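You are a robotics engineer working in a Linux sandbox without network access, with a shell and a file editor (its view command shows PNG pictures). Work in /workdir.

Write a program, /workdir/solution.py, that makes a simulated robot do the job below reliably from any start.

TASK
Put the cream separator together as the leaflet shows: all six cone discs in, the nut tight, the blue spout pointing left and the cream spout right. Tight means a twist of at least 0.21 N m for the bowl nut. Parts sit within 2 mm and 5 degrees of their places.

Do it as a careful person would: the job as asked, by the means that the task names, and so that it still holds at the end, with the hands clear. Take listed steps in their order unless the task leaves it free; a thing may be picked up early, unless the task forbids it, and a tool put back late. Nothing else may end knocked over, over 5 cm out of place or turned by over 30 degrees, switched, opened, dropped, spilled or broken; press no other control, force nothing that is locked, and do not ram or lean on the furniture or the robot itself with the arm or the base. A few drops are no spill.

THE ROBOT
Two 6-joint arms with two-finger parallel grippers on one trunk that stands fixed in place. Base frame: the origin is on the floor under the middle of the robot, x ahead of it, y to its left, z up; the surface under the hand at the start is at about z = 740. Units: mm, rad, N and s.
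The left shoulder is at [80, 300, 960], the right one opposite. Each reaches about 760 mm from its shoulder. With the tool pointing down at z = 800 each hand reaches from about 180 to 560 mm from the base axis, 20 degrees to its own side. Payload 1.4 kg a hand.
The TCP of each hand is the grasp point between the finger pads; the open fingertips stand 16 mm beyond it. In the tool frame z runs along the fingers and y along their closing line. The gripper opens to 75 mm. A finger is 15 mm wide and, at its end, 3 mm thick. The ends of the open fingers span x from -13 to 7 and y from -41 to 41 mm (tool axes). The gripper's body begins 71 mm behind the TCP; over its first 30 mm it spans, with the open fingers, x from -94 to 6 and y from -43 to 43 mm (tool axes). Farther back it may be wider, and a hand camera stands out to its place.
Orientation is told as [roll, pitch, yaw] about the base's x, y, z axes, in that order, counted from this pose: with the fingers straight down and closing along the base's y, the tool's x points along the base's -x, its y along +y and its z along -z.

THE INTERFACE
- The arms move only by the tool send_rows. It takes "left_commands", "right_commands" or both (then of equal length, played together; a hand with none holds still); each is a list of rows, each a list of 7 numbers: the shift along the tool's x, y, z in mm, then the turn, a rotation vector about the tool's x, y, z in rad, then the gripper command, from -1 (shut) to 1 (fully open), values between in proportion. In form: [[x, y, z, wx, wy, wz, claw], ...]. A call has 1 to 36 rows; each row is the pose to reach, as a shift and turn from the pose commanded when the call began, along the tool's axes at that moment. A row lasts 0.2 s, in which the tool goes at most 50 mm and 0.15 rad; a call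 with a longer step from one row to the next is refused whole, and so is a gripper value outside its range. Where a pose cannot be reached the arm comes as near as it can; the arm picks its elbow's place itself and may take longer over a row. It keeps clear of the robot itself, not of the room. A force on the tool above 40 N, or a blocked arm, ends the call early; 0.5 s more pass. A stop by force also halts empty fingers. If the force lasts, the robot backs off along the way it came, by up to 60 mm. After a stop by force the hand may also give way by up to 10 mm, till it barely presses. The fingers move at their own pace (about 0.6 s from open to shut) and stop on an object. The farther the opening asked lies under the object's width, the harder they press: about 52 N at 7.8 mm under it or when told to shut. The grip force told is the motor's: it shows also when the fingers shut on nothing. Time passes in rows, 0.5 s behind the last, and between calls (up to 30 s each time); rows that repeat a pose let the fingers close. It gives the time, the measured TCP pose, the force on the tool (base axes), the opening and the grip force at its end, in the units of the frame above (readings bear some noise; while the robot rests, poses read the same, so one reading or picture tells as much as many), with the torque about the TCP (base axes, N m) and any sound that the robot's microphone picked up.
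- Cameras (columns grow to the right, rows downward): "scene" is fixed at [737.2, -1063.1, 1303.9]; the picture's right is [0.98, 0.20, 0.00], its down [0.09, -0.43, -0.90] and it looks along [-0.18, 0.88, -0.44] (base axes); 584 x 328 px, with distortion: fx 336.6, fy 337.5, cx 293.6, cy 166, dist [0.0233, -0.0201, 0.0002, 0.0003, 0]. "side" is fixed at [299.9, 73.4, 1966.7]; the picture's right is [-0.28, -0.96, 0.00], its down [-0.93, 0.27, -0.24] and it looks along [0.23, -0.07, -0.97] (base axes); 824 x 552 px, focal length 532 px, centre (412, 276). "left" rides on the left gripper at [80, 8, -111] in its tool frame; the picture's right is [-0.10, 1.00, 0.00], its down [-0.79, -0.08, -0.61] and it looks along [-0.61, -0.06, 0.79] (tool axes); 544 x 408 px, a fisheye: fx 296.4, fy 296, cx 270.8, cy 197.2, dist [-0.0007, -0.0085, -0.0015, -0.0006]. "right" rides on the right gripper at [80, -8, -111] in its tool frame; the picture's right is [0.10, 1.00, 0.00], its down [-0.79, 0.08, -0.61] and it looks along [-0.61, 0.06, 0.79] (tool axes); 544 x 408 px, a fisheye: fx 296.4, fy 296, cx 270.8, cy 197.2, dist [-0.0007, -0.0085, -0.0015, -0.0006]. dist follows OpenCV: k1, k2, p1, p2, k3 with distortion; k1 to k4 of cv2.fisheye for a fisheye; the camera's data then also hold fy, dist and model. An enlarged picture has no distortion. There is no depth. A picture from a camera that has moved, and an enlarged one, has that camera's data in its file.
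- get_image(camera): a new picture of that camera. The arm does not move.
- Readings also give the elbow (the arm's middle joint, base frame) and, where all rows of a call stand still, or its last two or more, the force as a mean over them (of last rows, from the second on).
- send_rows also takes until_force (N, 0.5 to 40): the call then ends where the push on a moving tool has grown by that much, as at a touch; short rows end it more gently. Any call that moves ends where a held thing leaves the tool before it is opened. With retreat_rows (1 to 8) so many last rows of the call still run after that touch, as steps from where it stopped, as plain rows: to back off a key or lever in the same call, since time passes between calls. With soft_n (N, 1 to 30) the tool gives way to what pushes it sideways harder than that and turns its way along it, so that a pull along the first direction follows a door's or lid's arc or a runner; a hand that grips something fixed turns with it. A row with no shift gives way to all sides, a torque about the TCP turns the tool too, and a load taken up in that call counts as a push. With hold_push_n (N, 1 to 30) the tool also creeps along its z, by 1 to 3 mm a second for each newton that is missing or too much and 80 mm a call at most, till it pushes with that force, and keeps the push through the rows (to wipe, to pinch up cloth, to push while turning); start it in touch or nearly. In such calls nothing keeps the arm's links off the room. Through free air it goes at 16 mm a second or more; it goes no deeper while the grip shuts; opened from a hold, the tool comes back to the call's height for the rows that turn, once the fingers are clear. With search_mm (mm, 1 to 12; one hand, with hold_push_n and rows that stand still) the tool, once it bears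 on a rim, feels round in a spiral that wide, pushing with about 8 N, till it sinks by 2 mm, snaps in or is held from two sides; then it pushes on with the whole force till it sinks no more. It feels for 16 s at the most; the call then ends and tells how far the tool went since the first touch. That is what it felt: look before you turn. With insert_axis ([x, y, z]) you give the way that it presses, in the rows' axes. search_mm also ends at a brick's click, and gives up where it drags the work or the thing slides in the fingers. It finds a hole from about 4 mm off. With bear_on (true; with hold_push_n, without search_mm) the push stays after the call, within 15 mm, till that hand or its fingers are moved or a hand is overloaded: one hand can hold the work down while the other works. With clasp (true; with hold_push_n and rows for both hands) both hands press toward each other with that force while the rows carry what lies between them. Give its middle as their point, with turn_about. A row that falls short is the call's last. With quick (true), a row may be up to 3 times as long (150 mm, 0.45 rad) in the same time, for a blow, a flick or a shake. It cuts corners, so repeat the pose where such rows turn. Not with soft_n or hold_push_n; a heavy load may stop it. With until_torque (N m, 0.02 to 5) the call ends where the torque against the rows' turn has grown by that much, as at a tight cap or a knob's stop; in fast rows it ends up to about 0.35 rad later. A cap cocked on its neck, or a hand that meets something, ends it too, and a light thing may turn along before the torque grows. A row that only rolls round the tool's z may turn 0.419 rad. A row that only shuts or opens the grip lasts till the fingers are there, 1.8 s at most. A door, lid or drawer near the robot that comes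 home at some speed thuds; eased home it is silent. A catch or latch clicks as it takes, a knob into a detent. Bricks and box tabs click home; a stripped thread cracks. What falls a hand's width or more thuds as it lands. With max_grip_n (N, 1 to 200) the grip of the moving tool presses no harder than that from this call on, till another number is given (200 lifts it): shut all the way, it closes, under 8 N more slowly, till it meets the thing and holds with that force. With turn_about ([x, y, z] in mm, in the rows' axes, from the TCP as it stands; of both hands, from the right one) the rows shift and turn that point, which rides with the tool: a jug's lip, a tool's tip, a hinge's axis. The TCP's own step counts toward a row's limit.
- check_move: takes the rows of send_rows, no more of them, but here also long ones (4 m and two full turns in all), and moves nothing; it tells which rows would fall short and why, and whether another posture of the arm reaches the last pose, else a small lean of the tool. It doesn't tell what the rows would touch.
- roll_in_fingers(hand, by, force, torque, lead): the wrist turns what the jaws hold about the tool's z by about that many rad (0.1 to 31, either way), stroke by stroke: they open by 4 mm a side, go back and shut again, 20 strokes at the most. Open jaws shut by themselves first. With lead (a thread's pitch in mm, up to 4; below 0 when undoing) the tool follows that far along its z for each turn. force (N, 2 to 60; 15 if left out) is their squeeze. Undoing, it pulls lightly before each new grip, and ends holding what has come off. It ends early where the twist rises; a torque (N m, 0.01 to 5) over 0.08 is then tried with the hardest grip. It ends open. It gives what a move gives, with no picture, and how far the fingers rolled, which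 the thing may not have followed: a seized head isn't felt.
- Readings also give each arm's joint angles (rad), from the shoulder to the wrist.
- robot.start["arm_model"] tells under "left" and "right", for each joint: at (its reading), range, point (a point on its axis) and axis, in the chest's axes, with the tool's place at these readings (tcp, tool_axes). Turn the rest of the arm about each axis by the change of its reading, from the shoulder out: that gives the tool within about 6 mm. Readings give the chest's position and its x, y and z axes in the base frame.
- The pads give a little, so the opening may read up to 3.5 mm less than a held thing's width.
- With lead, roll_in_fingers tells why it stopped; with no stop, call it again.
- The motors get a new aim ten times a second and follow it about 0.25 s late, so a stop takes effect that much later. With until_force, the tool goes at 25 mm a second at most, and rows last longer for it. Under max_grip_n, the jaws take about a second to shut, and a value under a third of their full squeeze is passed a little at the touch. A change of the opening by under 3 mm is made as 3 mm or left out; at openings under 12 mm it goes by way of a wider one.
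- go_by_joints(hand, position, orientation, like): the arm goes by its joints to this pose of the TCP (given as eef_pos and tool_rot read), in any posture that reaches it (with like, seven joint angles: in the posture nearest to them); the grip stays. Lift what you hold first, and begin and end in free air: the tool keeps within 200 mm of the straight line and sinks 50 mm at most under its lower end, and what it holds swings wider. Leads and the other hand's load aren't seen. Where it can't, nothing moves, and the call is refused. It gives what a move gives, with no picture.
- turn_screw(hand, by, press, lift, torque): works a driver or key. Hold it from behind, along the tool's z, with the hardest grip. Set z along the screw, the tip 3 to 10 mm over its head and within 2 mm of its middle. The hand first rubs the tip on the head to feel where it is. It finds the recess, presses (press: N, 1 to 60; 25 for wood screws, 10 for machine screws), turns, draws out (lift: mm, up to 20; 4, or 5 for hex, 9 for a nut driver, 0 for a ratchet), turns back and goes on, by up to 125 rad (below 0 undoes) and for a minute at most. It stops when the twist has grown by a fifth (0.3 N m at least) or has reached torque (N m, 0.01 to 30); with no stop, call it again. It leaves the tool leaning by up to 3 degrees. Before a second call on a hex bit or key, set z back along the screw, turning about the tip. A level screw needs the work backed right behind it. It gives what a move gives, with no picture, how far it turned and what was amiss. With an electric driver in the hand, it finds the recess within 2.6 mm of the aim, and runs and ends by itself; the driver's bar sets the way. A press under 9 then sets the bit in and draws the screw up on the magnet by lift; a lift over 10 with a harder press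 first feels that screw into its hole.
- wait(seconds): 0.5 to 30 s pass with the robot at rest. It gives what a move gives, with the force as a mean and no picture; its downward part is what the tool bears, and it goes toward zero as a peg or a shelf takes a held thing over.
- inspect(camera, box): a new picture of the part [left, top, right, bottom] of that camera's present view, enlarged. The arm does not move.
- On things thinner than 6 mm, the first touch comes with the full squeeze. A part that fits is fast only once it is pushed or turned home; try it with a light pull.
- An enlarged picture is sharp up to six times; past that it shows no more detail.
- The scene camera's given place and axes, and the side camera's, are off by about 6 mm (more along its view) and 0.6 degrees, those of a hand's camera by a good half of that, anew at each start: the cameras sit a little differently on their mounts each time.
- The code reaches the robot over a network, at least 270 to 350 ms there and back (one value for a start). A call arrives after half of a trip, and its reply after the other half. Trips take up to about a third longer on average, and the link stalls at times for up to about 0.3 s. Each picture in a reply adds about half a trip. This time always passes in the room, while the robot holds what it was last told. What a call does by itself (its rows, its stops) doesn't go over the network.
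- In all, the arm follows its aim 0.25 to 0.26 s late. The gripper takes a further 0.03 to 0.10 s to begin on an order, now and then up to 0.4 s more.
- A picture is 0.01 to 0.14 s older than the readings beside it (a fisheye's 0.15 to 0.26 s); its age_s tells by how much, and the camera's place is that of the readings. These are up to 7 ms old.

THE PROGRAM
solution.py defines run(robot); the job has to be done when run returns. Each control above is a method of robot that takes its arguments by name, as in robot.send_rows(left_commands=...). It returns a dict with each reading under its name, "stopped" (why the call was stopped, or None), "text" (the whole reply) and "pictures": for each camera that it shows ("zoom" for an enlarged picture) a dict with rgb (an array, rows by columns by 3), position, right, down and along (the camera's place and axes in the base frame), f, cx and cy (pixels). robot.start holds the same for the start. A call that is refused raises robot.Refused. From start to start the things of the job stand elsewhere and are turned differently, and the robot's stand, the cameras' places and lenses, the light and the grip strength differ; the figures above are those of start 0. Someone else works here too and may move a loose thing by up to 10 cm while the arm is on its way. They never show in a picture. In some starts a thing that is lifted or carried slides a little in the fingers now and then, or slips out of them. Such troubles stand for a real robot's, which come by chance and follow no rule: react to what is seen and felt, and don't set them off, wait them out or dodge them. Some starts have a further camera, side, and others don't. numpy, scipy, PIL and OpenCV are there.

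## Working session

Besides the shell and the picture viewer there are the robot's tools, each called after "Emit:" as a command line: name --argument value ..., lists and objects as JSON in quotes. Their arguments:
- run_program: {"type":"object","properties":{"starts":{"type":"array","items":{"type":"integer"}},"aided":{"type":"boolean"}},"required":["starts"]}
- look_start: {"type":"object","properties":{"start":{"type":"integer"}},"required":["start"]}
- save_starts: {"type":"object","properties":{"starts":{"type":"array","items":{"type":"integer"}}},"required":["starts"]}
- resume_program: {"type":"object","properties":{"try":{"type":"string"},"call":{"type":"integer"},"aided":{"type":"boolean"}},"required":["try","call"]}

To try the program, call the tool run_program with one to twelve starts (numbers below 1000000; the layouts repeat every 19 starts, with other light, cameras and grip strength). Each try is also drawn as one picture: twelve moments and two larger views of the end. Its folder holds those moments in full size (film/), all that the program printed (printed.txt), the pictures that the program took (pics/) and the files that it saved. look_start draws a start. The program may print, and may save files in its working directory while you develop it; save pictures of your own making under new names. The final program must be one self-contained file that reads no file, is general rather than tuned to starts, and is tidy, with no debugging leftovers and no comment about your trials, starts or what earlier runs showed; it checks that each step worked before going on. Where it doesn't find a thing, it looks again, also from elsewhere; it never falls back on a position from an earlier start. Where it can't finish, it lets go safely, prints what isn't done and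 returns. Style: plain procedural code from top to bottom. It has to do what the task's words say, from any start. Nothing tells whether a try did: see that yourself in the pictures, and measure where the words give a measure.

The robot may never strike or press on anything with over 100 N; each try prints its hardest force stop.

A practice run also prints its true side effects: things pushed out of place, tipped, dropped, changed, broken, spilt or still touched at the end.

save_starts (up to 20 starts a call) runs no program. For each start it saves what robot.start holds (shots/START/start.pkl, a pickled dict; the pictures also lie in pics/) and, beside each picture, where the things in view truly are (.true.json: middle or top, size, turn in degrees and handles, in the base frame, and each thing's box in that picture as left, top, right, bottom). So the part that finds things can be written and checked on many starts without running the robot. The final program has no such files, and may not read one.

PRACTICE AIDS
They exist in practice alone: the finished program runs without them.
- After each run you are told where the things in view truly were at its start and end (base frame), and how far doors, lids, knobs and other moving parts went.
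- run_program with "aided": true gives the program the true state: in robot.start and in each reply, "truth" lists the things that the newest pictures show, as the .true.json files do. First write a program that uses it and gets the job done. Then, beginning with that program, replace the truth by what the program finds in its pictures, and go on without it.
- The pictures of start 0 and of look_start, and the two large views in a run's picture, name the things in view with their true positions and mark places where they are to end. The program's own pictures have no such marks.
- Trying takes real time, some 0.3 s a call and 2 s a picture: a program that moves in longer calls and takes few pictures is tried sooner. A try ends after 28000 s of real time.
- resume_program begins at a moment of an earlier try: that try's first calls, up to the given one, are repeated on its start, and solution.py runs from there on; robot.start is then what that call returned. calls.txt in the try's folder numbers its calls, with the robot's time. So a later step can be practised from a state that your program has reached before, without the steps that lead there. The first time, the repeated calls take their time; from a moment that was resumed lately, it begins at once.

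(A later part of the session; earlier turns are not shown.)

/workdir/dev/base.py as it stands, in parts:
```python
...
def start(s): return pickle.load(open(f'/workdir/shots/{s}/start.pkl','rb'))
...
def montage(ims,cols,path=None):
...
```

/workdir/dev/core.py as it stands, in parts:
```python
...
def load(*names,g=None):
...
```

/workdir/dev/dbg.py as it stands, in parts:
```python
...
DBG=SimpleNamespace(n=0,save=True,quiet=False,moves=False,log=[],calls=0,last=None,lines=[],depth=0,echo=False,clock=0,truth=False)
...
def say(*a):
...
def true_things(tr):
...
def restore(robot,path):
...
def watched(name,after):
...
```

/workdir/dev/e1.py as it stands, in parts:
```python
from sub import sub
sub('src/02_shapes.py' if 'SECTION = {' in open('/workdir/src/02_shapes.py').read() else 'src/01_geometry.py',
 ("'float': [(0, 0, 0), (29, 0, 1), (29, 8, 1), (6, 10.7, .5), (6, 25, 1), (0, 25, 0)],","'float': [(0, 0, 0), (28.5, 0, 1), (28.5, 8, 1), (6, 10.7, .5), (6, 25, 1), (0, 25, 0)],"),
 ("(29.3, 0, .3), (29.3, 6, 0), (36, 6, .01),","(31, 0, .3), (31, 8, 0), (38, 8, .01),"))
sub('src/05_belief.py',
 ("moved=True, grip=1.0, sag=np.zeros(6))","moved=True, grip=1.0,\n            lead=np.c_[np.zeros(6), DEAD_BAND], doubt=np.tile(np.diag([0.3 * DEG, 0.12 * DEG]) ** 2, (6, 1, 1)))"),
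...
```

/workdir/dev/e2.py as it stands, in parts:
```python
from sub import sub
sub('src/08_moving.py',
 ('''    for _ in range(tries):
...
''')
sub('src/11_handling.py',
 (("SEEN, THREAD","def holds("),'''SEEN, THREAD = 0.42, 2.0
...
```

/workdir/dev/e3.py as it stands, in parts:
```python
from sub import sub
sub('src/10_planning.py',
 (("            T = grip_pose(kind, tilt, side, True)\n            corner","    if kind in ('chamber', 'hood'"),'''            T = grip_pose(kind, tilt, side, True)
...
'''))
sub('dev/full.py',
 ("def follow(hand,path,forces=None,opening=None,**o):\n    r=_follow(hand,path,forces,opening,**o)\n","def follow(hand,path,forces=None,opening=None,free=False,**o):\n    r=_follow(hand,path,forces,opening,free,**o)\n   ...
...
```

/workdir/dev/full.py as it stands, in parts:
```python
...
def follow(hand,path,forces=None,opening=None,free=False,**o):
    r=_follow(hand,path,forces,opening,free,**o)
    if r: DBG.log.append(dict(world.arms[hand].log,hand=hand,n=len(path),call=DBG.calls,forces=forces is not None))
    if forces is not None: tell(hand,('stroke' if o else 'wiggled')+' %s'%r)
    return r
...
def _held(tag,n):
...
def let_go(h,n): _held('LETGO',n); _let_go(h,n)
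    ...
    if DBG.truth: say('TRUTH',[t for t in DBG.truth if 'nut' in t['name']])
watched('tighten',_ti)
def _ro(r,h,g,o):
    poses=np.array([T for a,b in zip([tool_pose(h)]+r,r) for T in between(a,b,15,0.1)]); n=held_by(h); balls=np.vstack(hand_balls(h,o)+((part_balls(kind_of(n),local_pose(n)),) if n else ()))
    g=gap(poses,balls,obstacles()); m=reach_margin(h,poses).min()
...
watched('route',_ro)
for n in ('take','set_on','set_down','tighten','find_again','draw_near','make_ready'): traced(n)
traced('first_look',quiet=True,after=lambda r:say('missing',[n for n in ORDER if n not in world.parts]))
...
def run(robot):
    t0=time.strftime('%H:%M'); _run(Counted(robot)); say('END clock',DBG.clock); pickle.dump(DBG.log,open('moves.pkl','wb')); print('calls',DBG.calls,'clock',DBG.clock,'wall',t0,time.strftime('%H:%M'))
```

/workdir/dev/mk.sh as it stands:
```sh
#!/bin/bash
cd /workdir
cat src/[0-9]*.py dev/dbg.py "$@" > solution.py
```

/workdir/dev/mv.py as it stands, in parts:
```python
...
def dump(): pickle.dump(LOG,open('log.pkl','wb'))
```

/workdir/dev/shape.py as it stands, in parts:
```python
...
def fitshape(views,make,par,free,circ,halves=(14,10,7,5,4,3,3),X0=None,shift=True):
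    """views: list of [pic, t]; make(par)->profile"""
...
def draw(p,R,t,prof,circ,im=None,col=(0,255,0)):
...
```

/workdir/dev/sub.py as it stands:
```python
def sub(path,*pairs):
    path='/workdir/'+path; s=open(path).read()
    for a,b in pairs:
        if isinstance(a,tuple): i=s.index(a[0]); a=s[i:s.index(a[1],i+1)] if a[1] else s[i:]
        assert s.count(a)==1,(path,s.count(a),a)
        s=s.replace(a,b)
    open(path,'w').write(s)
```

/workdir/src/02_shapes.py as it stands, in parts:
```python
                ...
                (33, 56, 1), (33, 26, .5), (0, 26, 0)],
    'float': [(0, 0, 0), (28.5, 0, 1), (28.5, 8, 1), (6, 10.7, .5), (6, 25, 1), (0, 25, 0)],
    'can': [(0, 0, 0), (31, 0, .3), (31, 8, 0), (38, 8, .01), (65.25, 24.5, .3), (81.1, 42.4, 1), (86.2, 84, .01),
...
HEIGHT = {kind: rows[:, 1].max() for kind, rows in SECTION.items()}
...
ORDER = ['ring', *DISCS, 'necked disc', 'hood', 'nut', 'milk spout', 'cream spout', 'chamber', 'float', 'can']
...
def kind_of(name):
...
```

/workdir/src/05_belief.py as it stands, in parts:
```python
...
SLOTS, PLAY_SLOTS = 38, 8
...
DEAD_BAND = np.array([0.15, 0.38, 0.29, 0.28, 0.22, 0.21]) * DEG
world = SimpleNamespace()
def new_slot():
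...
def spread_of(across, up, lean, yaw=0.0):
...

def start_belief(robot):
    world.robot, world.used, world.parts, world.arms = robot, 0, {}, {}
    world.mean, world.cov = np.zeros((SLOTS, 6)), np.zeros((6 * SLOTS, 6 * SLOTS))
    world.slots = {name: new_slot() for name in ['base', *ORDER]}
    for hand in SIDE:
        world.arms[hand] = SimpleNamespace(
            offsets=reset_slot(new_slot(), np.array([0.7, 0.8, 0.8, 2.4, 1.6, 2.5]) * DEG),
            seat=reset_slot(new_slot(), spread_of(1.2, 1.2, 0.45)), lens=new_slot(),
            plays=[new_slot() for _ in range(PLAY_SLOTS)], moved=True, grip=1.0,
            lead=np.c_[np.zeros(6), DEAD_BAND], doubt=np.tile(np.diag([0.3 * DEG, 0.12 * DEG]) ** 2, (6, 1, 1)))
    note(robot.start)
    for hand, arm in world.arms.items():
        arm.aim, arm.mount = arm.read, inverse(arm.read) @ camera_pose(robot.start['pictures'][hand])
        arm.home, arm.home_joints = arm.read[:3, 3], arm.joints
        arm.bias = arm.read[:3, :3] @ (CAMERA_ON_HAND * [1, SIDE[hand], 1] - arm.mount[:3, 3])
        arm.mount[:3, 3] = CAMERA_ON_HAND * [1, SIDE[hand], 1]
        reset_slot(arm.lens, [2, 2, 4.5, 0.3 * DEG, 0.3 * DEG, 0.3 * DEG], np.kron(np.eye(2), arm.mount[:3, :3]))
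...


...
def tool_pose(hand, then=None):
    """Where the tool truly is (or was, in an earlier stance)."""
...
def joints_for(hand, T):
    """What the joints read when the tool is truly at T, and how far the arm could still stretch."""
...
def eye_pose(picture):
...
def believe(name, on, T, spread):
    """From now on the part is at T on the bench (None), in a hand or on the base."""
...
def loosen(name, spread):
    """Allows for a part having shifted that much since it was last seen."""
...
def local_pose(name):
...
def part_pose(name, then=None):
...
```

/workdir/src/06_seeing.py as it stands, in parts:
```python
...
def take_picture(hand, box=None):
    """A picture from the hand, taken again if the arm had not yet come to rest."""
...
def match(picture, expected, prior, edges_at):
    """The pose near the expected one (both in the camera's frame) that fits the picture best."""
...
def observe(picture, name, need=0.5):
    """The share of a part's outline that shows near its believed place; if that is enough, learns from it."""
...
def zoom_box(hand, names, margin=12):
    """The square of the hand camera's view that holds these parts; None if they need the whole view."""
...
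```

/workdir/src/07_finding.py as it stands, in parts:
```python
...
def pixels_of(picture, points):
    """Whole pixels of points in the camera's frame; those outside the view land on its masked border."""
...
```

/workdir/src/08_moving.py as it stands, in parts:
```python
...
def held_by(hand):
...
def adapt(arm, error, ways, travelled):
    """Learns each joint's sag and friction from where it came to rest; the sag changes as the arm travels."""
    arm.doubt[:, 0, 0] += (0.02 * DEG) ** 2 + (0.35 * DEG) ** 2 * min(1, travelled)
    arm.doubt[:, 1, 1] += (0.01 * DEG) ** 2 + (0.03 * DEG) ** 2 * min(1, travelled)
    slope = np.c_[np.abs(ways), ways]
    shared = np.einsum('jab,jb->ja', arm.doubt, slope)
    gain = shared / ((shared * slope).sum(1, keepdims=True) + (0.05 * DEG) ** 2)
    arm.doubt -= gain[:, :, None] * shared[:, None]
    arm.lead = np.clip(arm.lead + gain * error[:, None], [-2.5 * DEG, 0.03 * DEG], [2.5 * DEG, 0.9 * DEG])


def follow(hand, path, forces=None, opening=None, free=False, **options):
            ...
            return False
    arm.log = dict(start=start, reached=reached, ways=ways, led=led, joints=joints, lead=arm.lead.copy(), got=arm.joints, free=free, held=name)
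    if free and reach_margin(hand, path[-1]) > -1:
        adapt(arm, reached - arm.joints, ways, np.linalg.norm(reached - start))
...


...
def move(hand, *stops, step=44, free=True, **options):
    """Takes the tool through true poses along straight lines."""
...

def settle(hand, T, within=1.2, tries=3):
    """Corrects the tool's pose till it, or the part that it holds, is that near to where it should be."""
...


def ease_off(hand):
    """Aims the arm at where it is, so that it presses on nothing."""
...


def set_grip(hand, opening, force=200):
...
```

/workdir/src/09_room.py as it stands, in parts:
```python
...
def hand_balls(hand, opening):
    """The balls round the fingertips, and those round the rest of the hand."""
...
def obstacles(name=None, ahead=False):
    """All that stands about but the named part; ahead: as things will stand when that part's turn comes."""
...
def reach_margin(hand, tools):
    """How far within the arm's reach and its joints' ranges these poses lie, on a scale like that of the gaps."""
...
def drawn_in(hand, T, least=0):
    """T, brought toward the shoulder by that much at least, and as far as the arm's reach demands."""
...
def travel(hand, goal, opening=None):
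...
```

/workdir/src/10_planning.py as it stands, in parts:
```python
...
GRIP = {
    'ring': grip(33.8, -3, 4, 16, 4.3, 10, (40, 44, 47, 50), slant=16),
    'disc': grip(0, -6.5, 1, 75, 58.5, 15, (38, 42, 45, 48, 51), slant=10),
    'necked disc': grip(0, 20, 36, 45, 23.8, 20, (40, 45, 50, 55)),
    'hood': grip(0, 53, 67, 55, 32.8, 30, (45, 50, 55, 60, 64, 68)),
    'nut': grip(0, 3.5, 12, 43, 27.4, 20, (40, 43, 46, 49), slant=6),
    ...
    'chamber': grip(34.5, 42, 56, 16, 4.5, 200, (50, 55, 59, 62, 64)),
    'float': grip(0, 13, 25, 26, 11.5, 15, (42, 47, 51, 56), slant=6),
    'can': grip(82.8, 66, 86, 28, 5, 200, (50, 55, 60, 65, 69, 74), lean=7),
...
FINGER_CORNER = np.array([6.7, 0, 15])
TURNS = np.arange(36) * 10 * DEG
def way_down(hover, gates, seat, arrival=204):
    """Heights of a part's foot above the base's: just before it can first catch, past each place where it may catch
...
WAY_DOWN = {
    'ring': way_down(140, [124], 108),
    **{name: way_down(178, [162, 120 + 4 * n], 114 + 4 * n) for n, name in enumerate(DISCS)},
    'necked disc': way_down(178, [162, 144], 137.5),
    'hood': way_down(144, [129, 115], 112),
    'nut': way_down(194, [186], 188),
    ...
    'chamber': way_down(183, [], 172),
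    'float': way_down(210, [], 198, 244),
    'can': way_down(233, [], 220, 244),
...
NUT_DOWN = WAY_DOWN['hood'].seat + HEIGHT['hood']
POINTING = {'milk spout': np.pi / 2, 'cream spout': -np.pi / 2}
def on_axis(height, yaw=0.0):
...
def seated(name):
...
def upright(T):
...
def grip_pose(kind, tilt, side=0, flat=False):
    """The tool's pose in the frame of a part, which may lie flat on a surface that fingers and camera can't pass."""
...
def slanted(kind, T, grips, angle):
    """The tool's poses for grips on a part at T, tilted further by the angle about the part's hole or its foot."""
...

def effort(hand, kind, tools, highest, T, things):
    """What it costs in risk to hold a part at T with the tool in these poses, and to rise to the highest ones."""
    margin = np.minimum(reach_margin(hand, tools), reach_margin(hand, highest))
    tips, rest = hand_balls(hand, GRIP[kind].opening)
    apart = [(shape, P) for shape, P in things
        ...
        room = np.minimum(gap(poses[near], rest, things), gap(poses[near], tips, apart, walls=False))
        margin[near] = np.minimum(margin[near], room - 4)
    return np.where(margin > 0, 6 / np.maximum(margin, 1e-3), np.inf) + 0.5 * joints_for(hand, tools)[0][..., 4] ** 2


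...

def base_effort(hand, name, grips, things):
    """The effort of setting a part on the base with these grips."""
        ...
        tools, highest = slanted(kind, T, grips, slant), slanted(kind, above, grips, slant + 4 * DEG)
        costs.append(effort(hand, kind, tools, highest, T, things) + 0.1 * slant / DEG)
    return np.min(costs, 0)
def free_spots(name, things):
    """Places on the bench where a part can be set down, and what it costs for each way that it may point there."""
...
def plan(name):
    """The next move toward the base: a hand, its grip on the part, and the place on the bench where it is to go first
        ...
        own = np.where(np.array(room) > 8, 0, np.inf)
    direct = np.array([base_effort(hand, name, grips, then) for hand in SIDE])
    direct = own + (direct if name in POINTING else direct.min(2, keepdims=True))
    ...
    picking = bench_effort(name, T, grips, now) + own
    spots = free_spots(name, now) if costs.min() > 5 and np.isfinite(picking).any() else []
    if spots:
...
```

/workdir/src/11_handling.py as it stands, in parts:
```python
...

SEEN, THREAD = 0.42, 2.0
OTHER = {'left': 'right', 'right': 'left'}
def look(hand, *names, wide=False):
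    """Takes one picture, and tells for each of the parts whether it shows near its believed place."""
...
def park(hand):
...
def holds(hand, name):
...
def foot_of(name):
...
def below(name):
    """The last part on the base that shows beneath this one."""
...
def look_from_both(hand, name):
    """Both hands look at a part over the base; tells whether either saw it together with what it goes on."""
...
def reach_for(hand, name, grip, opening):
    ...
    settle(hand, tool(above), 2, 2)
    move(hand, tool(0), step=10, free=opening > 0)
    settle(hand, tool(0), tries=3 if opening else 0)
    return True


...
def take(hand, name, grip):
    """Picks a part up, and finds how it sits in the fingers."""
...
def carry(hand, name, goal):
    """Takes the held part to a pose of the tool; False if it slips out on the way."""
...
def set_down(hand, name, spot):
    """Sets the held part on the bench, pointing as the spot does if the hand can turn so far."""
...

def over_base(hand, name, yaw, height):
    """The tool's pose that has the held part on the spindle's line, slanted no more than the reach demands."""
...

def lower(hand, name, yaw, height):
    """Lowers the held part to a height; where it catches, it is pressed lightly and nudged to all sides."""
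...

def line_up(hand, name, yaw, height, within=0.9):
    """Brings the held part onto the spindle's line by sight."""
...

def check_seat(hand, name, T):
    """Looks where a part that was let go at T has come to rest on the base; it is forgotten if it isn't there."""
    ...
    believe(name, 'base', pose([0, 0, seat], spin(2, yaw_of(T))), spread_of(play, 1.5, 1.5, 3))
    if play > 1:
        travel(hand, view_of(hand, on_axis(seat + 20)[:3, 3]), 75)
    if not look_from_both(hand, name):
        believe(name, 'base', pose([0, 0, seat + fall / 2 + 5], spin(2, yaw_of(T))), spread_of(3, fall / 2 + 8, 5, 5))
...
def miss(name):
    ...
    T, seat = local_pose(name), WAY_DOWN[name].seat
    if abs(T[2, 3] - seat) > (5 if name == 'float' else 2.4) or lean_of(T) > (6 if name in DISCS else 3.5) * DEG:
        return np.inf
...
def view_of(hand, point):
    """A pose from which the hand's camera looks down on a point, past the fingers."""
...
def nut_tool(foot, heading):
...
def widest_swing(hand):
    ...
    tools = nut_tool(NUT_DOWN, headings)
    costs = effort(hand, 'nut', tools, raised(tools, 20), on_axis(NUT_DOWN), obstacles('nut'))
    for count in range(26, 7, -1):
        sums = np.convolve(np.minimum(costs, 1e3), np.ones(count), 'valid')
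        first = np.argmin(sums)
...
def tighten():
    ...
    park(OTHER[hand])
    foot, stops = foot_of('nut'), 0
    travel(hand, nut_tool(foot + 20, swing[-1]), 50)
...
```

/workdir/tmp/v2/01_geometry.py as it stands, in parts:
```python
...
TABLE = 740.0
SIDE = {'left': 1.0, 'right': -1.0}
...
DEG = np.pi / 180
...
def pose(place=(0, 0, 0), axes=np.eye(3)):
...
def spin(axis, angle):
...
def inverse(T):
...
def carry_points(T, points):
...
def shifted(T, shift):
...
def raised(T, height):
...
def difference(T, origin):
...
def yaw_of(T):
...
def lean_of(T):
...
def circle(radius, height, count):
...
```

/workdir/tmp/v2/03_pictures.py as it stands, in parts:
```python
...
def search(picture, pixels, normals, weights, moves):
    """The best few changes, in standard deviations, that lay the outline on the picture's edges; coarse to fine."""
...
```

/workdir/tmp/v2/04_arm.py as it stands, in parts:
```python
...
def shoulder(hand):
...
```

View /workdir/tmp/a.png

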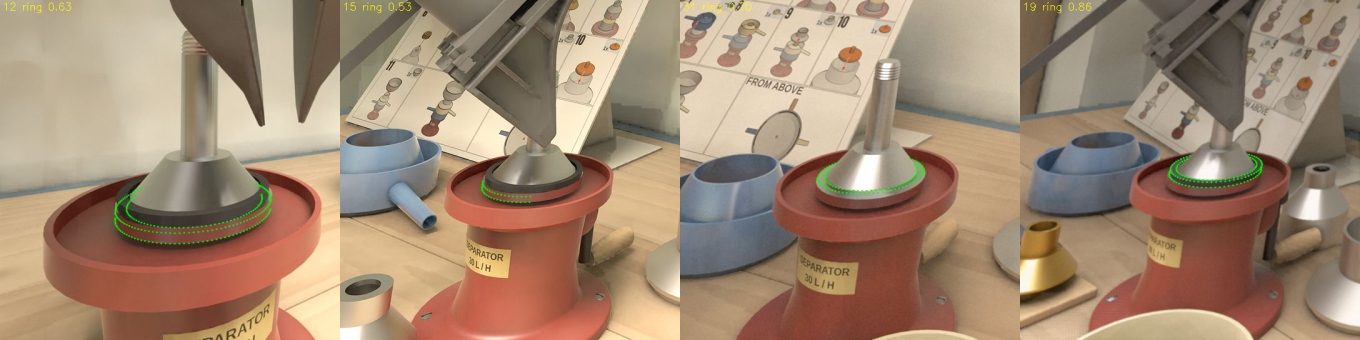

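```bash
cd /workdir/dev; cp -r ../src ../tmp/v3; python - <<'E'
from sub import sub
sub('src/02_shapes.py',("'float': [(0, 0, 0), (28.5, 0, 1), (28.5, 8, 1), (6, 10.7, .5), (6, 25, 1), (0, 25, 0)]","'float': [(0, 0, 0), (29, 0, 1), (29, 8, 1), (6, 10.7, .5), (6, 24.3, 1), (0, 24.3, 0)]"))
sub('src/05_belief.py',("""            plays=[new_slot() for _ in range(PLAY_SLOTS)], moved=True, grip=1.0,
            lead=np.c_[np.zeros(6), DEAD_BAND], doubt=np.tile(np.diag([0.3 * DEG, 0.12 * DEG]) ** 2, (6, 1, 1)))
""","""            plays=[new_slot() for _ in range(PLAY_SLOTS)], moved=True, grip=1.0)
        reset_lead(world.arms[hand])
"""),("def start_belief(robot):",'''def reset_lead(arm):
    """Each joint's aim lies ahead of it by its sag, and by its friction the way it moves."""
    arm.lead, arm.doubt = np.c_[np.zeros(6), DEAD_BAND], np.tile(np.diag([0.3 * DEG, 0.06 * DEG]) ** 2, (6, 1, 1))


def start_belief(robot):'''))
sub('src/08_moving.py',
("(0.02 * DEG) ** 2 + (0.35 * DEG) ** 2 * min(1, travelled)","(0.03 * DEG) ** 2 + (0.25 * DEG) ** 2 * min(1, travelled)"),
("(0.01 * DEG) ** 2 + (0.03 * DEG) ** 2 * min(1, travelled)","(0.015 * DEG) ** 2 * (0.1 + min(1, travelled))"),
("+ (0.05 * DEG) ** 2)","+ (0.18 * DEG) ** 2)"),
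("[-2.5 * DEG, 0.03 * DEG], [2.5 * DEG, 0.9 * DEG])","[-1.5 * DEG, 0.03 * DEG], [1.5 * DEG, 0.7 * DEG])"),
("    arm.log = dict(start=start, reached=reached, ways=ways, led=led, joints=joints, lead=arm.lead.copy(), got=arm.joints, free=free, held=name)\n",""),
("    if free and reach_margin(hand, path[-1]) > -1:","    if free and reach_margin(hand, path[-1]) > -1 and np.abs(reached - arm.joints).max() < 2 * DEG:"),
(("def settle(","def ease_off"),'''def settle(hand, T, within=1.2, tries=3, free=True):
    """Corrects the tool's pose till it, or the part that it holds, is that near to where it should be, sideways."""
    point = local_pose(held_by(hand)) if held_by(hand) else np.eye(4)
    for _ in range(tries):
        error = difference(T @ point, tool_pose(hand) @ point)
        if np.linalg.norm(error[:2]) < within and abs(error[2]) < 1.9 and np.linalg.norm(error[3:]) < 0.9 * DEG:
            break
        move(hand, T, step=10, free=free)


'''))
sub('src/10_planning.py',
("'float': way_down(210, [], 198, 244)","'float': way_down(236, [], 198, 244)"),
("def effort(hand, kind, tools, highest, T, things):","def effort(hand, kind, tools, highest, T, things, spare=0):"),
("    margin = np.minimum(reach_margin(hand, tools), reach_margin(hand, highest))\n    tips, rest = hand_balls(hand, GRIP[kind].opening)","    margin = np.minimum(reach_margin(hand, tools), reach_margin(hand, highest)) + spare\n    tips, rest = hand_balls(hand, GRIP[kind].opening)"),
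("        margin[near] = np.minimum(margin[near], room - 4)","        margin[near] = np.minimum(margin[near], room - 4 + spare)"),
("def base_effort(hand, name, grips, things):","def base_effort(hand, name, grips, things, spare=0):"),
("costs.append(effort(hand, kind, tools, highest, T, things) + 0.1","costs.append(effort(hand, kind, tools, highest, T, things, spare) + 0.1"),
("    direct = np.array([base_effort(hand, name, grips, then) for hand in SIDE])","    direct = 2 * np.array([base_effort(hand, name, grips, then) for hand in SIDE])"),
("if costs.min() > 5 and","if costs.min() > 6 and"))
sub('src/11_handling.py',
("""    move(hand, tool(0), step=10, free=opening > 0)
    settle(hand, tool(0), tries=3 if opening else 0)
    return True
""","""    flat = carry_points(grip, FINGER_CORNER)[2] < 2 and HEIGHT[kind_of(name)] < 20
    move(hand, tool(2 * flat), step=10, free=opening > 0 and not flat)
    settle(hand, tool(2 * flat), tries=3 if opening else 0, free=not flat)
    if flat:
        follow(hand, [tool(0)] * 5, np.linspace(0, 1, 5)[:, None] * [0, 0, -PRESS])
    return True
"""),
("SEEN, THREAD = 0.42, 2.0","SEEN, THREAD, PRESS = 0.42, 2.0, 2.0"),
(("def over_base(","def lower("),'''def put_aside(hand, name):
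    """Sets the held part down on the free place nearest to the middle of the bench."""
    spots = free_spots(name, obstacles())
    if spots:
        spot, costs = min(spots, key=lambda s: s[1].min() + np.linalg.norm(s[0][:2, 3] - [450, 0]) / 50)
        set_down(hand, name, spot @ pose(axes=spin(2, TURNS[costs.argmin()])))


def over_base(hand, name, yaw, height, aside=(0, 0)):
    """The tool's pose that has the held part on the spindle's line, slanted no more than the reach demands."""
    kind, T = kind_of(name), shifted(on_axis(height, yaw), [*aside, 0])
    for slant in np.arange(0, GRIP[kind].slant + 7 * DEG, DEG):
        tool = slanted(kind, T, inverse(local_pose(name)), slant)
        if joints_for(hand, tool)[1] > 7:
            break
    return tool


'''),
(("def line_up(","def check_seat("),'''def opening_for(name):
    """How far off the spindle's line the middle of the rim lies that a part goes into."""
    if ORDER.index(name) <= ORDER.index('milk spout'):
        return np.zeros(2)
    return (part_pose(below(name)[0])[:3, 3] - on_axis(WAY_DOWN[name].seat)[:3, 3])[:2]


def line_up(hand, name, yaw, height, within=0.9):
    """Brings the held part over its place by sight."""
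    for attempt in range(3):
        loosen(name, np.array(spread_of(1.5, 1.5, 2, 2)) * (1 + attempt))
        seen = look_from_both(hand, name)
        goal = over_base(hand, name, yaw, height, opening_for(name))
        near = np.linalg.norm(difference(goal, tool_pose(hand))[:2]) < 4
        settle(hand, goal, within, 4)
        if near and seen:
            break


def thread_on(hand, name, yaw):
    """Lowers the held part over the spindle."""
    down = WAY_DOWN[name]
    for _ in range(4):
        line_up(hand, name, yaw, down.arrival)
        move(hand, over_base(hand, name, yaw, down.hover), step=12)
        line_up(hand, name, yaw, down.hover, 0.7)
        if all(lower(hand, name, yaw, height) for height in down.gates):
            break
        move(hand, over_base(hand, name, yaw, down.arrival), step=12)


def nest(hand, name, yaw):
    """Lowers the held part into the rim beneath it, and there as near to the spindle's line as the play allows."""
    down = WAY_DOWN[name]
    line_up(hand, name, yaw, down.arrival, 1.5)
    for attempt in range(8):
        move(hand, over_base(hand, name, yaw, down.hover, opening_for(name)), step=12)
        line_up(hand, name, yaw, down.hover, 0.7)
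        for turn_of_try in range(3):
            angle = 2.4 * (3 * attempt + turn_of_try)
            aside = opening_for(name) + min(1, 0.3 * attempt) * np.array([np.cos(angle), np.sin(angle)])
            if foot_of(name) > down.seat + 4:
                move(hand, over_base(hand, name, yaw, down.seat + 1, aside), step=6, free=False)
        loosen(name, spread_of(0.5, 0.5, 0.7, 0.7))
        look_from_both(hand, name)
        if foot_of(name) < down.seat + 4.5:
            aside = opening_for(name)
            aside *= max(0, 1 - 0.7 / (np.linalg.norm(aside) + 1e-9))
            settle(hand, over_base(hand, name, yaw, down.seat + 2, aside), 0.5, 8, free=False)
        if foot_of(name) < down.seat + 4.5 or not holds(hand, name):
            break


def set_on(hand, name):
    """Brings the held part over the spindle, lowers it and lets go; False if it doesn't get there."""
    yaws = np.array([POINTING[name]]) if name in POINTING else TURNS
    grips = pose(axes=spin(2, yaws - POINTING.get(name, 0))) @ inverse(local_pose(name))
    costs = base_effort(hand, name, grips, obstacles(), spare=3)
    if not np.isfinite(costs).any():
        put_aside(hand, name)
        return False
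    yaw = yaws[costs.argmin()]
    if not carry(hand, name, over_base(hand, name, yaw, WAY_DOWN[name].arrival)):
        return False
    (thread_on if WAY_DOWN[name].gates else nest)(hand, name, yaw)
    let_go(hand, name)
    return True


def ring_shows(hand):
    """Whether the ring's black shows round the foot of the spindle."""
    picture = take_picture(hand, zoom_box(hand, ['base']))
    observe(picture, 'base', SEEN)
    x, y = pixels_of(picture, carry_points(inverse(eye_pose(picture)) @ seated('ring'), circle(34.5, 3.5, 48))).T
    darkest = cv2.erode(cv2.blur(picture['rgb'], (3, 3)).max(2), np.ones((5, 5), np.uint8))
    return np.mean(picture['free'][y, x] & (darkest[y, x] < 0.55 * np.median(picture['rgb']))) > 0.35


'''),
("""    if play > 1:
        travel(hand, view_of(hand, on_axis(seat + 20)[:3, 3]), 75)
    if not look_from_both(hand, name):""","""    if play > 1 or name == 'ring':
        travel(hand, view_of(hand, on_axis(seat + 20)[:3, 3]), 75)
    if name == 'ring':
        if not ring_shows(hand):
            del world.parts[name]
        return
    if not look_from_both(hand, name):"""),
("    if abs(T[2, 3] - seat) > (5 if name == 'float' else 2.4) or","    if T[2, 3] - seat > (5 if name == 'float' else 2.4) or"),
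("""obstacles('nut'))
    for count""","""obstacles('nut'))
    costs[np.abs(joints_for(hand, tools)[0][:, 4]) > 56 * DEG] = np.inf
    for count"""),
(("    foot, stops = foot_of('nut'), 0",None),'''    foot, stops, gripped = foot_of('nut'), 0, False
    for stroke in range(50):
        if gripped:
            heading = np.arctan2(*tool_pose(hand)[1::-1, 2])
            headings = np.linspace(heading, swing[0], 3 + int(abs(swing[0] - heading) / 0.13))
            follow(hand, nut_tool(foot, np.r_[headings[1:], swing[0]]), free=True)
        else:
            reset_lead(arm)
            travel(hand, drawn_in(hand, nut_tool(foot + 25, swing[len(swing) // 2])), 50)
            look_from_both(hand, 'nut')
            foot = foot_of('nut')
            move(hand, nut_tool(foot + 16, swing[0]))
            look_from_both(hand, 'nut')
            move(hand, nut_tool(foot, swing[0]), step=10)
        settle(hand, nut_tool(foot, swing[0]))
        set_grip(hand, 0, 30)
        gripped, push = holds(hand, 'nut'), np.tile([0, 0, -1.5 if stroke < 3 else -0.3], (len(swing), 1))
        free = gripped and follow(hand, nut_tool(foot, swing[1:]), push, until_torque=0.3)
        turned = swing[0] - np.arctan2(*tool_pose(hand)[1::-1, 2])
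        gripped = holds(hand, 'nut') and abs(tool_pose(hand)[2, 3] - nut_tool(foot, 0)[2, 3]) < 5
        ease_off(hand)
        set_grip(hand, 50)
        foot = max(NUT_DOWN, foot - THREAD * turned / (2 * np.pi))
        believe('nut', 'base', pose([0, 0, foot]), spread_of(0.3, 1.5, 0.5))
        if not gripped:
            move(hand, raised(tool_pose(hand), 25), step=12, free=False)
        elif not free or stroke % 4 == 3:
            look_from_both(hand, 'nut')
            foot = foot_of('nut')
        stops = stops + 1 if gripped and not free and foot < NUT_DOWN + 1.5 else 0
        if stops == 2:
            break
    move(hand, raised(tool_pose(hand), 25), step=12)
    return stops == 2


'''))
sub('dev/full.py',("    if r: DBG.log.append(dict(world.arms[hand].log,hand=hand,n=len(path),call=DBG.calls,forces=forces is not None))\n",""),
("; pickle.dump(DBG.log,open('moves.pkl','wb'))",""),
("watched('tighten',_ti)","watched('tighten',_ti)\nwatched('ring_shows',lambda r,h:say('RING',r))\nwatched('settle',lambda r,h,T,w=1.2,t=3,free=True:t==8 and _held('nested',held_by(h)))"),
("'draw_near','make_ready')","'draw_near','make_ready','put_aside')"))
E
cat > y3.py <<'E'
def run(robot):
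    restore(robot,'/workdir/runs/030_start39/world_230.pkl'); h='right'; name='disc 5'
    for a in world.arms.values(): reset_lead(a)
    step=plan(name); take(step.hand,name,step.grip); set_down(step.hand,name,step.spot); park('left')
    global PRESS
    def where():
        r=world.robot.get_image(camera='side' if 'side' in world.robot.start['pictures'] else 'scene')
        return [(t['centre'],t['tilt']) for k,T,t in true_things(r.get('truth',[])) if k=='disc' and np.linalg.norm(T[:2,3]-[645,-150])>25 and T[1,3]<60]
    DBG.quiet=True
    for tilt,force,PRESS in ((42,5,2),(42,15,2),(30,5,2),(38,8,4),(42,3,2),(46,5,2),(42,5,1),(42,8,2)):
        GRIP['disc'].force=force; T=upright(part_pose(name))
        grip=pose(axes=spin(2,15*DEG-yaw_of(T)))@grip_pose('disc',tilt*DEG,0,True)
        ok=take(h,name,grip); out=['%.1f'%world.arms[h].opening]
        if ok:
            out.append('lean %.1f'%(lean_of(part_pose(name))/DEG)); A=tool_pose(h)
            for k in range(2):
                move(h,shifted(A,[60,40,30]),A); out.append('%.1f'%world.arms[h].opening)
            if holds(h,name):
                loosen(name,spread_of(2,2,8,5)); out.append(look(h,name)); out.append('lean %.1f'%(lean_of(part_pose(name))/DEG))
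                spot=pose([460,-200,TABLE]); g=inverse(local_pose(name))
                move(h,shifted(A,[0,0,-41]),step=10,free=False); let_go(h,name)
        print(tilt,force,PRESS,ok,out,where())
        w=where()
        if not w or w[0][1]>10 or w[0][0][2]>752: break
        set_grip(h,75); believe(name,None,pose([w[0][0][0]-1,w[0][0][1]-3,TABLE]),spread_of(4,.5,.3,2))
    name='float'; T=upright(part_pose(name)); h='right' if T[1,3]<0 else 'left'; park(OTHER[h]); V=[]
    for tilt,up,back in ((42,30,0),(30,30,0),(20,40,10),(50,25,10),(55,30,40),(38,70,30),(38,100,100),(15,90,30),(55,50,120)):
        way=T[:3,3]-shoulder(h); hd=np.arctan2(way[1],way[0])
        G=pose(T[:3,3],spin(2,hd))@shifted(grip_pose(name,tilt*DEG),[-back,0,up])
        if reach_margin(h,G)<0: continue
        travel(h,G,75); p=take_picture(h,zoom_box(h,[name])); loosen(name,spread_of(1,1,1)); f=observe(p,name)
        V.append(({k:v for k,v in p.items() if k in('rgb','f','cx','cy')},DBG.match[0],f))
    pickle.dump(V,open('float.pkl','wb')); print([round(v[2],2) for v in V])
E
cd ..; dev/mk.sh dev/full.py dev/y3.py; python -c "import solution"
```

```text
(no output)
```

Emit:
resume_program --try "030_start39" --call 230 --aided true

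```text
start 39: the program crashed; ended at 779 s after 7 calls; force stops 0; side effects: none; picture: runs/033_start39/film.png
truly, at the start (base frame, mm): sealing ring middle [478.0, 301.0, 762.0], turned -96.0 degrees; cone disc middle [469.0, 213.0, 769.0], turned -96.0 degrees; cone disc middle [461.0, 125.0, 769.0], turned -96.0 degrees; cone disc middle [452.0, 38.0, 769.0], turned -96.0 degrees; cone disc middle [568.0, 292.0, 769.0], turned -96.0 degrees; cone disc middle [559.0, 204.0, 769.0], turned -96.0 degrees; cone disc middle [550.0, 117.0, 769.0], turned -96.0 degrees; necked disc middle [541.0, 29.0, 778.0], turned -96.0 degrees; bowl hood middle [502.0, -100.0, 773.0], turned -138.0 degrees; milk spout middle [705.0, 67.0, 770.0], turned 84.0 degrees; cream spout middle [554.0, -289.0, 761.0], turned -96.0 degrees; float chamber middle [805.0, -247.0, 768.0], turned 73.0 degrees; float middle [515.0, -559.0, 752.0], turned 7.0 degrees; milk can middle [701.0, -527.0, 783.0], turned 81.0 degrees; bowl nut middle [409.0, -176.0, 746.0], turned -9.0 degrees; peg board middle [510.0, 165.0, 760.0], turned -96.0 degrees
truly, at the end (base frame, mm): sealing ring middle [900.0, -259.0, 742.0], turned 103.0 degrees; cone disc middle [645.0, -150.0, 871.0], turned -139.0 degrees; cone disc middle [646.0, -150.0, 867.0], turned -127.0 degrees; cone disc middle [646.0, -150.0, 863.0], turned -127.0 degrees; cone disc middle [568.0, 292.0, 769.0], turned -96.0 degrees; cone disc middle [559.0, 204.0, 769.0], turned -96.0 degrees; cone disc middle [645.0, -150.0, 875.0], turned -151.0 degrees; necked disc middle [541.0, 29.0, 778.0], turned -96.0 degrees; bowl hood middle [502.0, -100.0, 773.0], turned -138.0 degrees; milk spout middle [705.0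, 67.0, 770.0], turned 84.0 degrees; cream spout middle [554.0, -289.0, 761.0], turned -96.0 degrees; float chamber middle [805.0, -247.0, 768.0], turned 73.0 degrees; float middle [515.0, -559.0, 752.0], turned 7.0 degrees; milk can middle [701.0, -527.0, 783.0], turned 81.0 degrees; bowl nut middle [409.0, -176.0, 746.0], turned -9.0 degrees; peg board middle [510.0, 165.0, 760.0], turned -96.0 degrees
truly, parts that move: separator crank turns from 0 (shut) to 360 (open) degrees: -0 at the start, -0 to -0 on the way, -0 at the end
Traceback (most recent call last):
  File "solution.py", line 1934, in run
    step=plan(name); take(step.hand,name,step.grip); set_down(step.hand,name,step.spot); park('left')
                     ~~~~^^^^^^^^^^^^^^^^^^^^^^^^^^
  File "solution.py", line 1877, in g
    try: r=f(*a,**k)
           ~^^^^^^^^
  File "solution.py", line 1448, in take
    if not reach_for(hand, name, grip, way.opening):
           ~~~~~~~~~^^^^^^^^^^^^^^^^^^^^^^^^^^^^^^^
  File "solution.py", line 1416, in reach_for
    settle(hand, tool(2 * flat), tries=3 if opening else 0, free=not flat)
    ~~~~~~^^^^^^^^^^^^^^^^^^^^^^^^^^^^^^^^^^^^^^^^^^^^^^^^^^^^^^^^^^^^^^^^
  File "solution.py", line 1887, in g
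    r=f(*a,**k); after(r,*a,**k); return r
                 ~~~~~^^^^^^^^^^
TypeError: <lambda>() got an unexpected keyword argument 'tries'
```

```bash
cd /workdir/dev; python - <<'E'
from sub import sub
sub('dev/full.py',("lambda r,h,T,w=1.2,t=3,free=True:t==8","lambda r,h,T,w=1.2,tries=3,free=True:tries==8"))
sub('src/11_handling.py',("    flat = carry_points(grip, FINGER_CORNER)[2] < 2 and HEIGHT[kind_of(name)] < 20","    flat = 0 < carry_points(grip, FINGER_CORNER)[2] < 2"))
E
cd ..; dev/mk.sh dev/full.py dev/y3.py; python -c "import solution"
```

```text
(no output)
```

Emit:
resume_program --try "030_start39" --call 230 --aided true

```text
start 39: the program ran to its end; ended at 1213 s after 196 calls; force stops 0; side effects: none; picture: runs/034_start39/film.png
truly, at the start (base frame, mm): sealing ring middle [478.0, 301.0, 762.0], turned -96.0 degrees; cone disc middle [469.0, 213.0, 769.0], turned -96.0 degrees; cone disc middle [461.0, 125.0, 769.0], turned -96.0 degrees; cone disc middle [452.0, 38.0, 769.0], turned -96.0 degrees; cone disc middle [568.0, 292.0, 769.0], turned -96.0 degrees; cone disc middle [559.0, 204.0, 769.0], turned -96.0 degrees; cone disc middle [550.0, 117.0, 769.0], turned -96.0 degrees; necked disc middle [541.0, 29.0, 778.0], turned -96.0 degrees; bowl hood middle [502.0, -100.0, 773.0], turned -138.0 degrees; milk spout middle [705.0, 67.0, 770.0], turned 84.0 degrees; cream spout middle [554.0, -289.0, 761.0], turned -96.0 degrees; float chamber middle [805.0, -247.0, 768.0], turned 73.0 degrees; float middle [515.0, -559.0, 752.0], turned 7.0 degrees; milk can middle [701.0, -527.0, 783.0], turned 81.0 degrees; bowl nut middle [409.0, -176.0, 746.0], turned -9.0 degrees; peg board middle [510.0, 165.0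, 760.0], turned -96.0 degrees
truly, at the end (base frame, mm): sealing ring middle [900.0, -259.0, 742.0], turned 103.0 degrees; cone disc middle [645.0, -150.0, 871.0], turned -139.0 degrees; cone disc middle [646.0, -150.0, 867.0], turned -127.0 degrees; cone disc middle [646.0, -150.0, 863.0], turned -127.0 degrees; cone disc middle [568.0, 292.0, 769.0], turned -96.0 degrees; cone disc middle [467.0, -201.0, 749.0], turned -135.0 degrees; cone disc middle [645.0, -150.0, 875.0], turned -151.0 degrees; necked disc middle [541.0, 29.0, 778.0], turned -96.0 degrees; bowl hood middle [502.0, -100.0, 773.0], turned -138.0 degrees; milk spout middle [705.0, 67.0, 770.0], turned 84.0 degrees; cream spout middle [554.0, -289.0, 761.0], turned -96.0 degrees; float chamber middle [805.0, -247.0, 768.0], turned 73.0 degrees; float middle [515.0, -559.0, 752.0], turned 7.0 degrees; milk can middle [701.0, -527.0, 783.0], turned 81.0 degrees; bowl nut middle [409.0, -176.0, 746.0], turned -9.0 degrees; peg board middle [510.0, 165.0, 760.0], turned -96.0 degrees
truly, parts that move: separator crank turns from 0 (shut) to 360 (open) degrees: -0 at the start, -0 to -0 on the way, -0 at the end
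42 5 2 True ['58.6', 'lean 0.8', '58.6', '58.6', [np.True_], 'lean 0.7'] [([467.0, -204.0, 749.0], 0)]
42 15 2 True ['58.2', 'lean 0.4', '58.2', '58.1', [np.True_], 'lean 0.2'] [([467.0, -203.0, 749.0], 0)]
30 5 2 True ['58.5', 'lean 0.2', '58.5', '58.5', [np.True_], 'lean 0.2'] [([466.0, -203.0, 749.0], 0)]
38 8 4 True ['58.5', 'lean 0.1', '58.5', '58.5', [np.True_], 'lean 0.5'] [([465.0, -204.0, 749.0], 0)]
42 3 2 True ['58.5', 'lean 0.3', '58.5', '58.5', [np.True_], 'lean 0.3'] [([466.0, -202.0, 749.0], 0)]
46 5 2 True ['58.4', 'lean 0.2', '58.4', '58.4', [np.True_], 'lean 0.5'] [([466.0, -202.0, 749.0], 0)]
42 5 1 True ['58.4', 'lean 0.5', '58.4', '58.4', [np.True_], 'lean 0.7'] [([467.0, -201.0, 749.0], 0)]
42 8 2 True ['58.6', 'lean 0.2', '58.6', '58.6', [np.True_], 'lean 0.4'] [([467.0, -201.0, 749.0], 0)]
[np.float64(0.55), np.float64(0.62), np.float64(0.64), np.float64(0.59), np.float64(0.63), np.float64(0.62), np.float64(0.69), np.float64(0.7), np.float64(0.72)]
```

```bash
cd /workdir/dev; cat > floatfit.py <<'E'
from shape import *
import pickle
np.set_printoptions(precision=2,suppress=True)
V=pickle.load(open('/workdir/runs/034_start39/float.pkl','rb')); views=[]
for p,T,f in V:
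    C=np.linalg.inv(T); p=dict(p,position=C[:3,3],right=C[:3,0],down=C[:3,1],along=C[:3,2],R=C[:3,:3]); views.append((p,(0,0,0)))
def make(q): return [(0,0),(29-q['b'],0),(29,q['b']),(29,q['h']-q['c']),(29-q['c'],q['h']),(q['rk'],q['hk']),(q['rk'],q['top']-q['d']),(q['rk']-q['d'],q['top']),(0,q['top'])]
def make2(q): return [(0,q['z0']),(29,q['z0']),(29,q['h']),(q['rk'],q['hk']),(q['rk'],q['top']),(0,q['top'])]
par=dict(z0=0,h=8,rk=6,hk=10.7,top=24.3)
C=[1,2,3,4]
par,poses,e=fitshape(views,make2,par,['h','rk','hk','top'],C,halves=(9,7,5,4,3,3),shift=False)
print({k:round(float(v),2) for k,v in par.items()},e)
for (R,t),(p,_) in zip(poses,views): print(t,R[:2,2]*57.3,p['position'])
ims=[draw(p,R,t,make2(par),C)[::-1,::-1] for (p,_),(R,t) in zip(views,poses)]
rs=lambda im:cv2.resize(im,(460,460),interpolation=cv2.INTER_AREA)
montage([rs(ims[i]) for i in (2,3,8)],3,'/workdir/tmp/a.png')
E
grep -n "def proj" -A8 base.py | head -12; python floatfit.py
```

```text
19:def proj(p,X,R=None,t=None):
20-    R=camR(p) if R is None else R; t=p['position'] if t is None else t
21-    c=(np.asarray(X,float)-t)@R
22-    fy=p.get('fy',p['f']); m=p.get('model')
23-    if m=='fisheye':
24-        r=np.hypot(c[...,0],c[...,1])+1e-12; th=np.arctan2(r,c[...,2]); k=p['dist']; t2=th*th
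25-        s=th*(1+t2*(k[0]+t2*(k[1]+t2*(k[2]+t2*k[3]))))/r; x=c[...,0]*s; y=c[...,1]*s
26-    else:
27-        x=c[...,0]/c[...,2]; y=c[...,1]/c[...,2]
{'z0': 0.0, 'h': 7.82, 'rk': 5.89, 'hk': 11.32, 'top': 23.63} 0.44720323024203595
[ 0.53 -0.22 -0.13] [-0.15  0.2 ] [-125.76   62.86   88.88]
[-0.3   0.17  0.39] [0.15 0.09] [-117.65   56.56  111.57]
[ 0.33 -0.15 -0.36] [-0.65  0.5 ] [-114.4    55.43  142.46]
[ 0.34 -0.12  0.16] [ 0.27 -0.04] [-139.16   67.23   64.03]
[-0.44  0.23  0.28] [-0.08  0.04] [-164.7    82.5    61.28]
[-0.87  0.48  0.87] [ 0.24 -0.07] [-152.54   76.78  134.04]
[-1.19  0.65  1.09] [ 0.35 -0.07] [-210.52  109.89  168.92]
[-0.15  0.1   0.38] [0.11 0.13] [-123.67   61.65  204.9 ]
[-0.53  0.24  0.34] [-0.02 -0.09] [-236.87  123.15   80.11]
```

View /workdir/tmp/a.png

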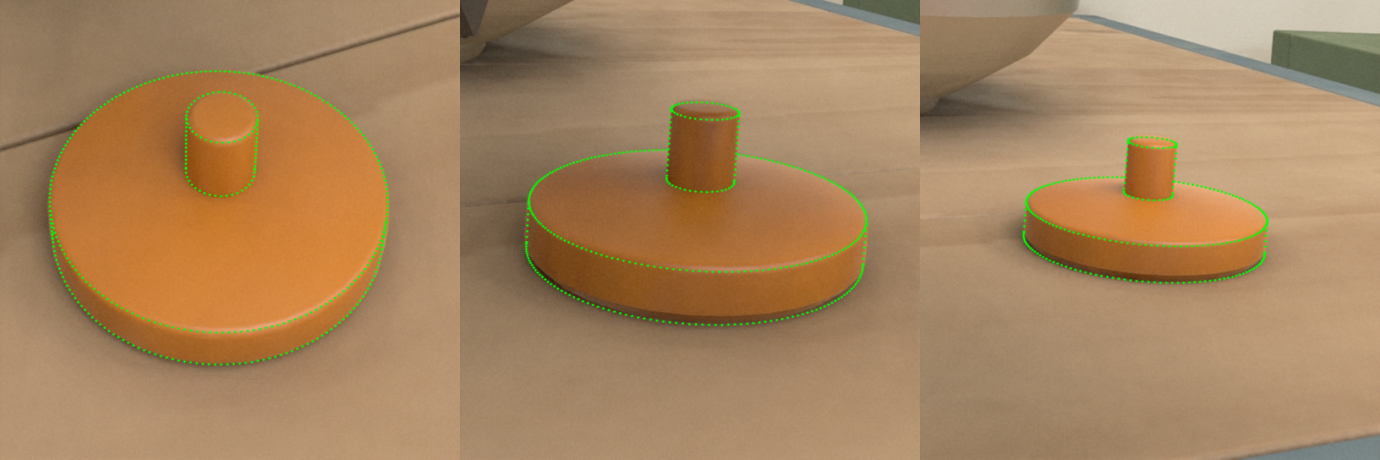

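```bash
cd /workdir/dev; python - <<'E'
from sub import sub
sub('src/02_shapes.py',("'float': [(0, 0, 0), (29, 0, 1), (29, 8, 1), (6, 10.7, .5), (6, 24.3, 1), (0, 24.3, 0)]","'float': [(0, 0.7, 0), (29, 0.7, 1), (29, 8.5, 1), (5.9, 12, .5), (5.9, 24.3, 1), (0, 24.3, 0)]"))
sub('src/10_planning.py',("'float': grip(0, 13, 25,","'float': grip(0, 14, 25,"))
sub('src/11_handling.py',("SEEN, THREAD, PRESS = 0.42, 2.0, 2.0","SEEN, THREAD = 0.42, 2.0"),("[0, 0, -PRESS]","[0, 0, -2]"))
E
cat > res.py <<'E'
import sys,glob,re,os
for d in sorted(glob.glob('/workdir/runs/%s_*'%sys.argv[1])):
    L=open(d+'/trace.txt').read().split('\n'); P=open(d+'/printed.txt').read().strip().split('\n')
    takes={}
    for l in L:
        m=re.search(r'> (take|draw_near|put_aside|find_again|set_down) (?:left |right )?([a-z]+(?: \d)?)',l)
        if m: takes.setdefault(m[2],[]).append(m[1][0] if m[1]!='find_again' else 'F')
    odd=' '.join('%s:%s'%(k,''.join(v)) for k,v in takes.items() if len(v)>1)
    st=[l for l in L if 'STACK' in l]
    print(os.path.basename(d)[9:],'L%d'%(int(d.split('start')[-1])%19),'|',odd,'| strokes',sum('stroke' in l for l in L),'stops',sum('STOPPED' in l and 'torque' not in l for l in L),'|',' / '.join(p[:70] for p in P[-4:] if p),'|',re.sub(r'\s+',' ',st[-1].split('STACK')[1]) if st else '')
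E
cd ..; dev/mk.sh dev/full.py; python -c "import solution"
```

```text
(no output)
```

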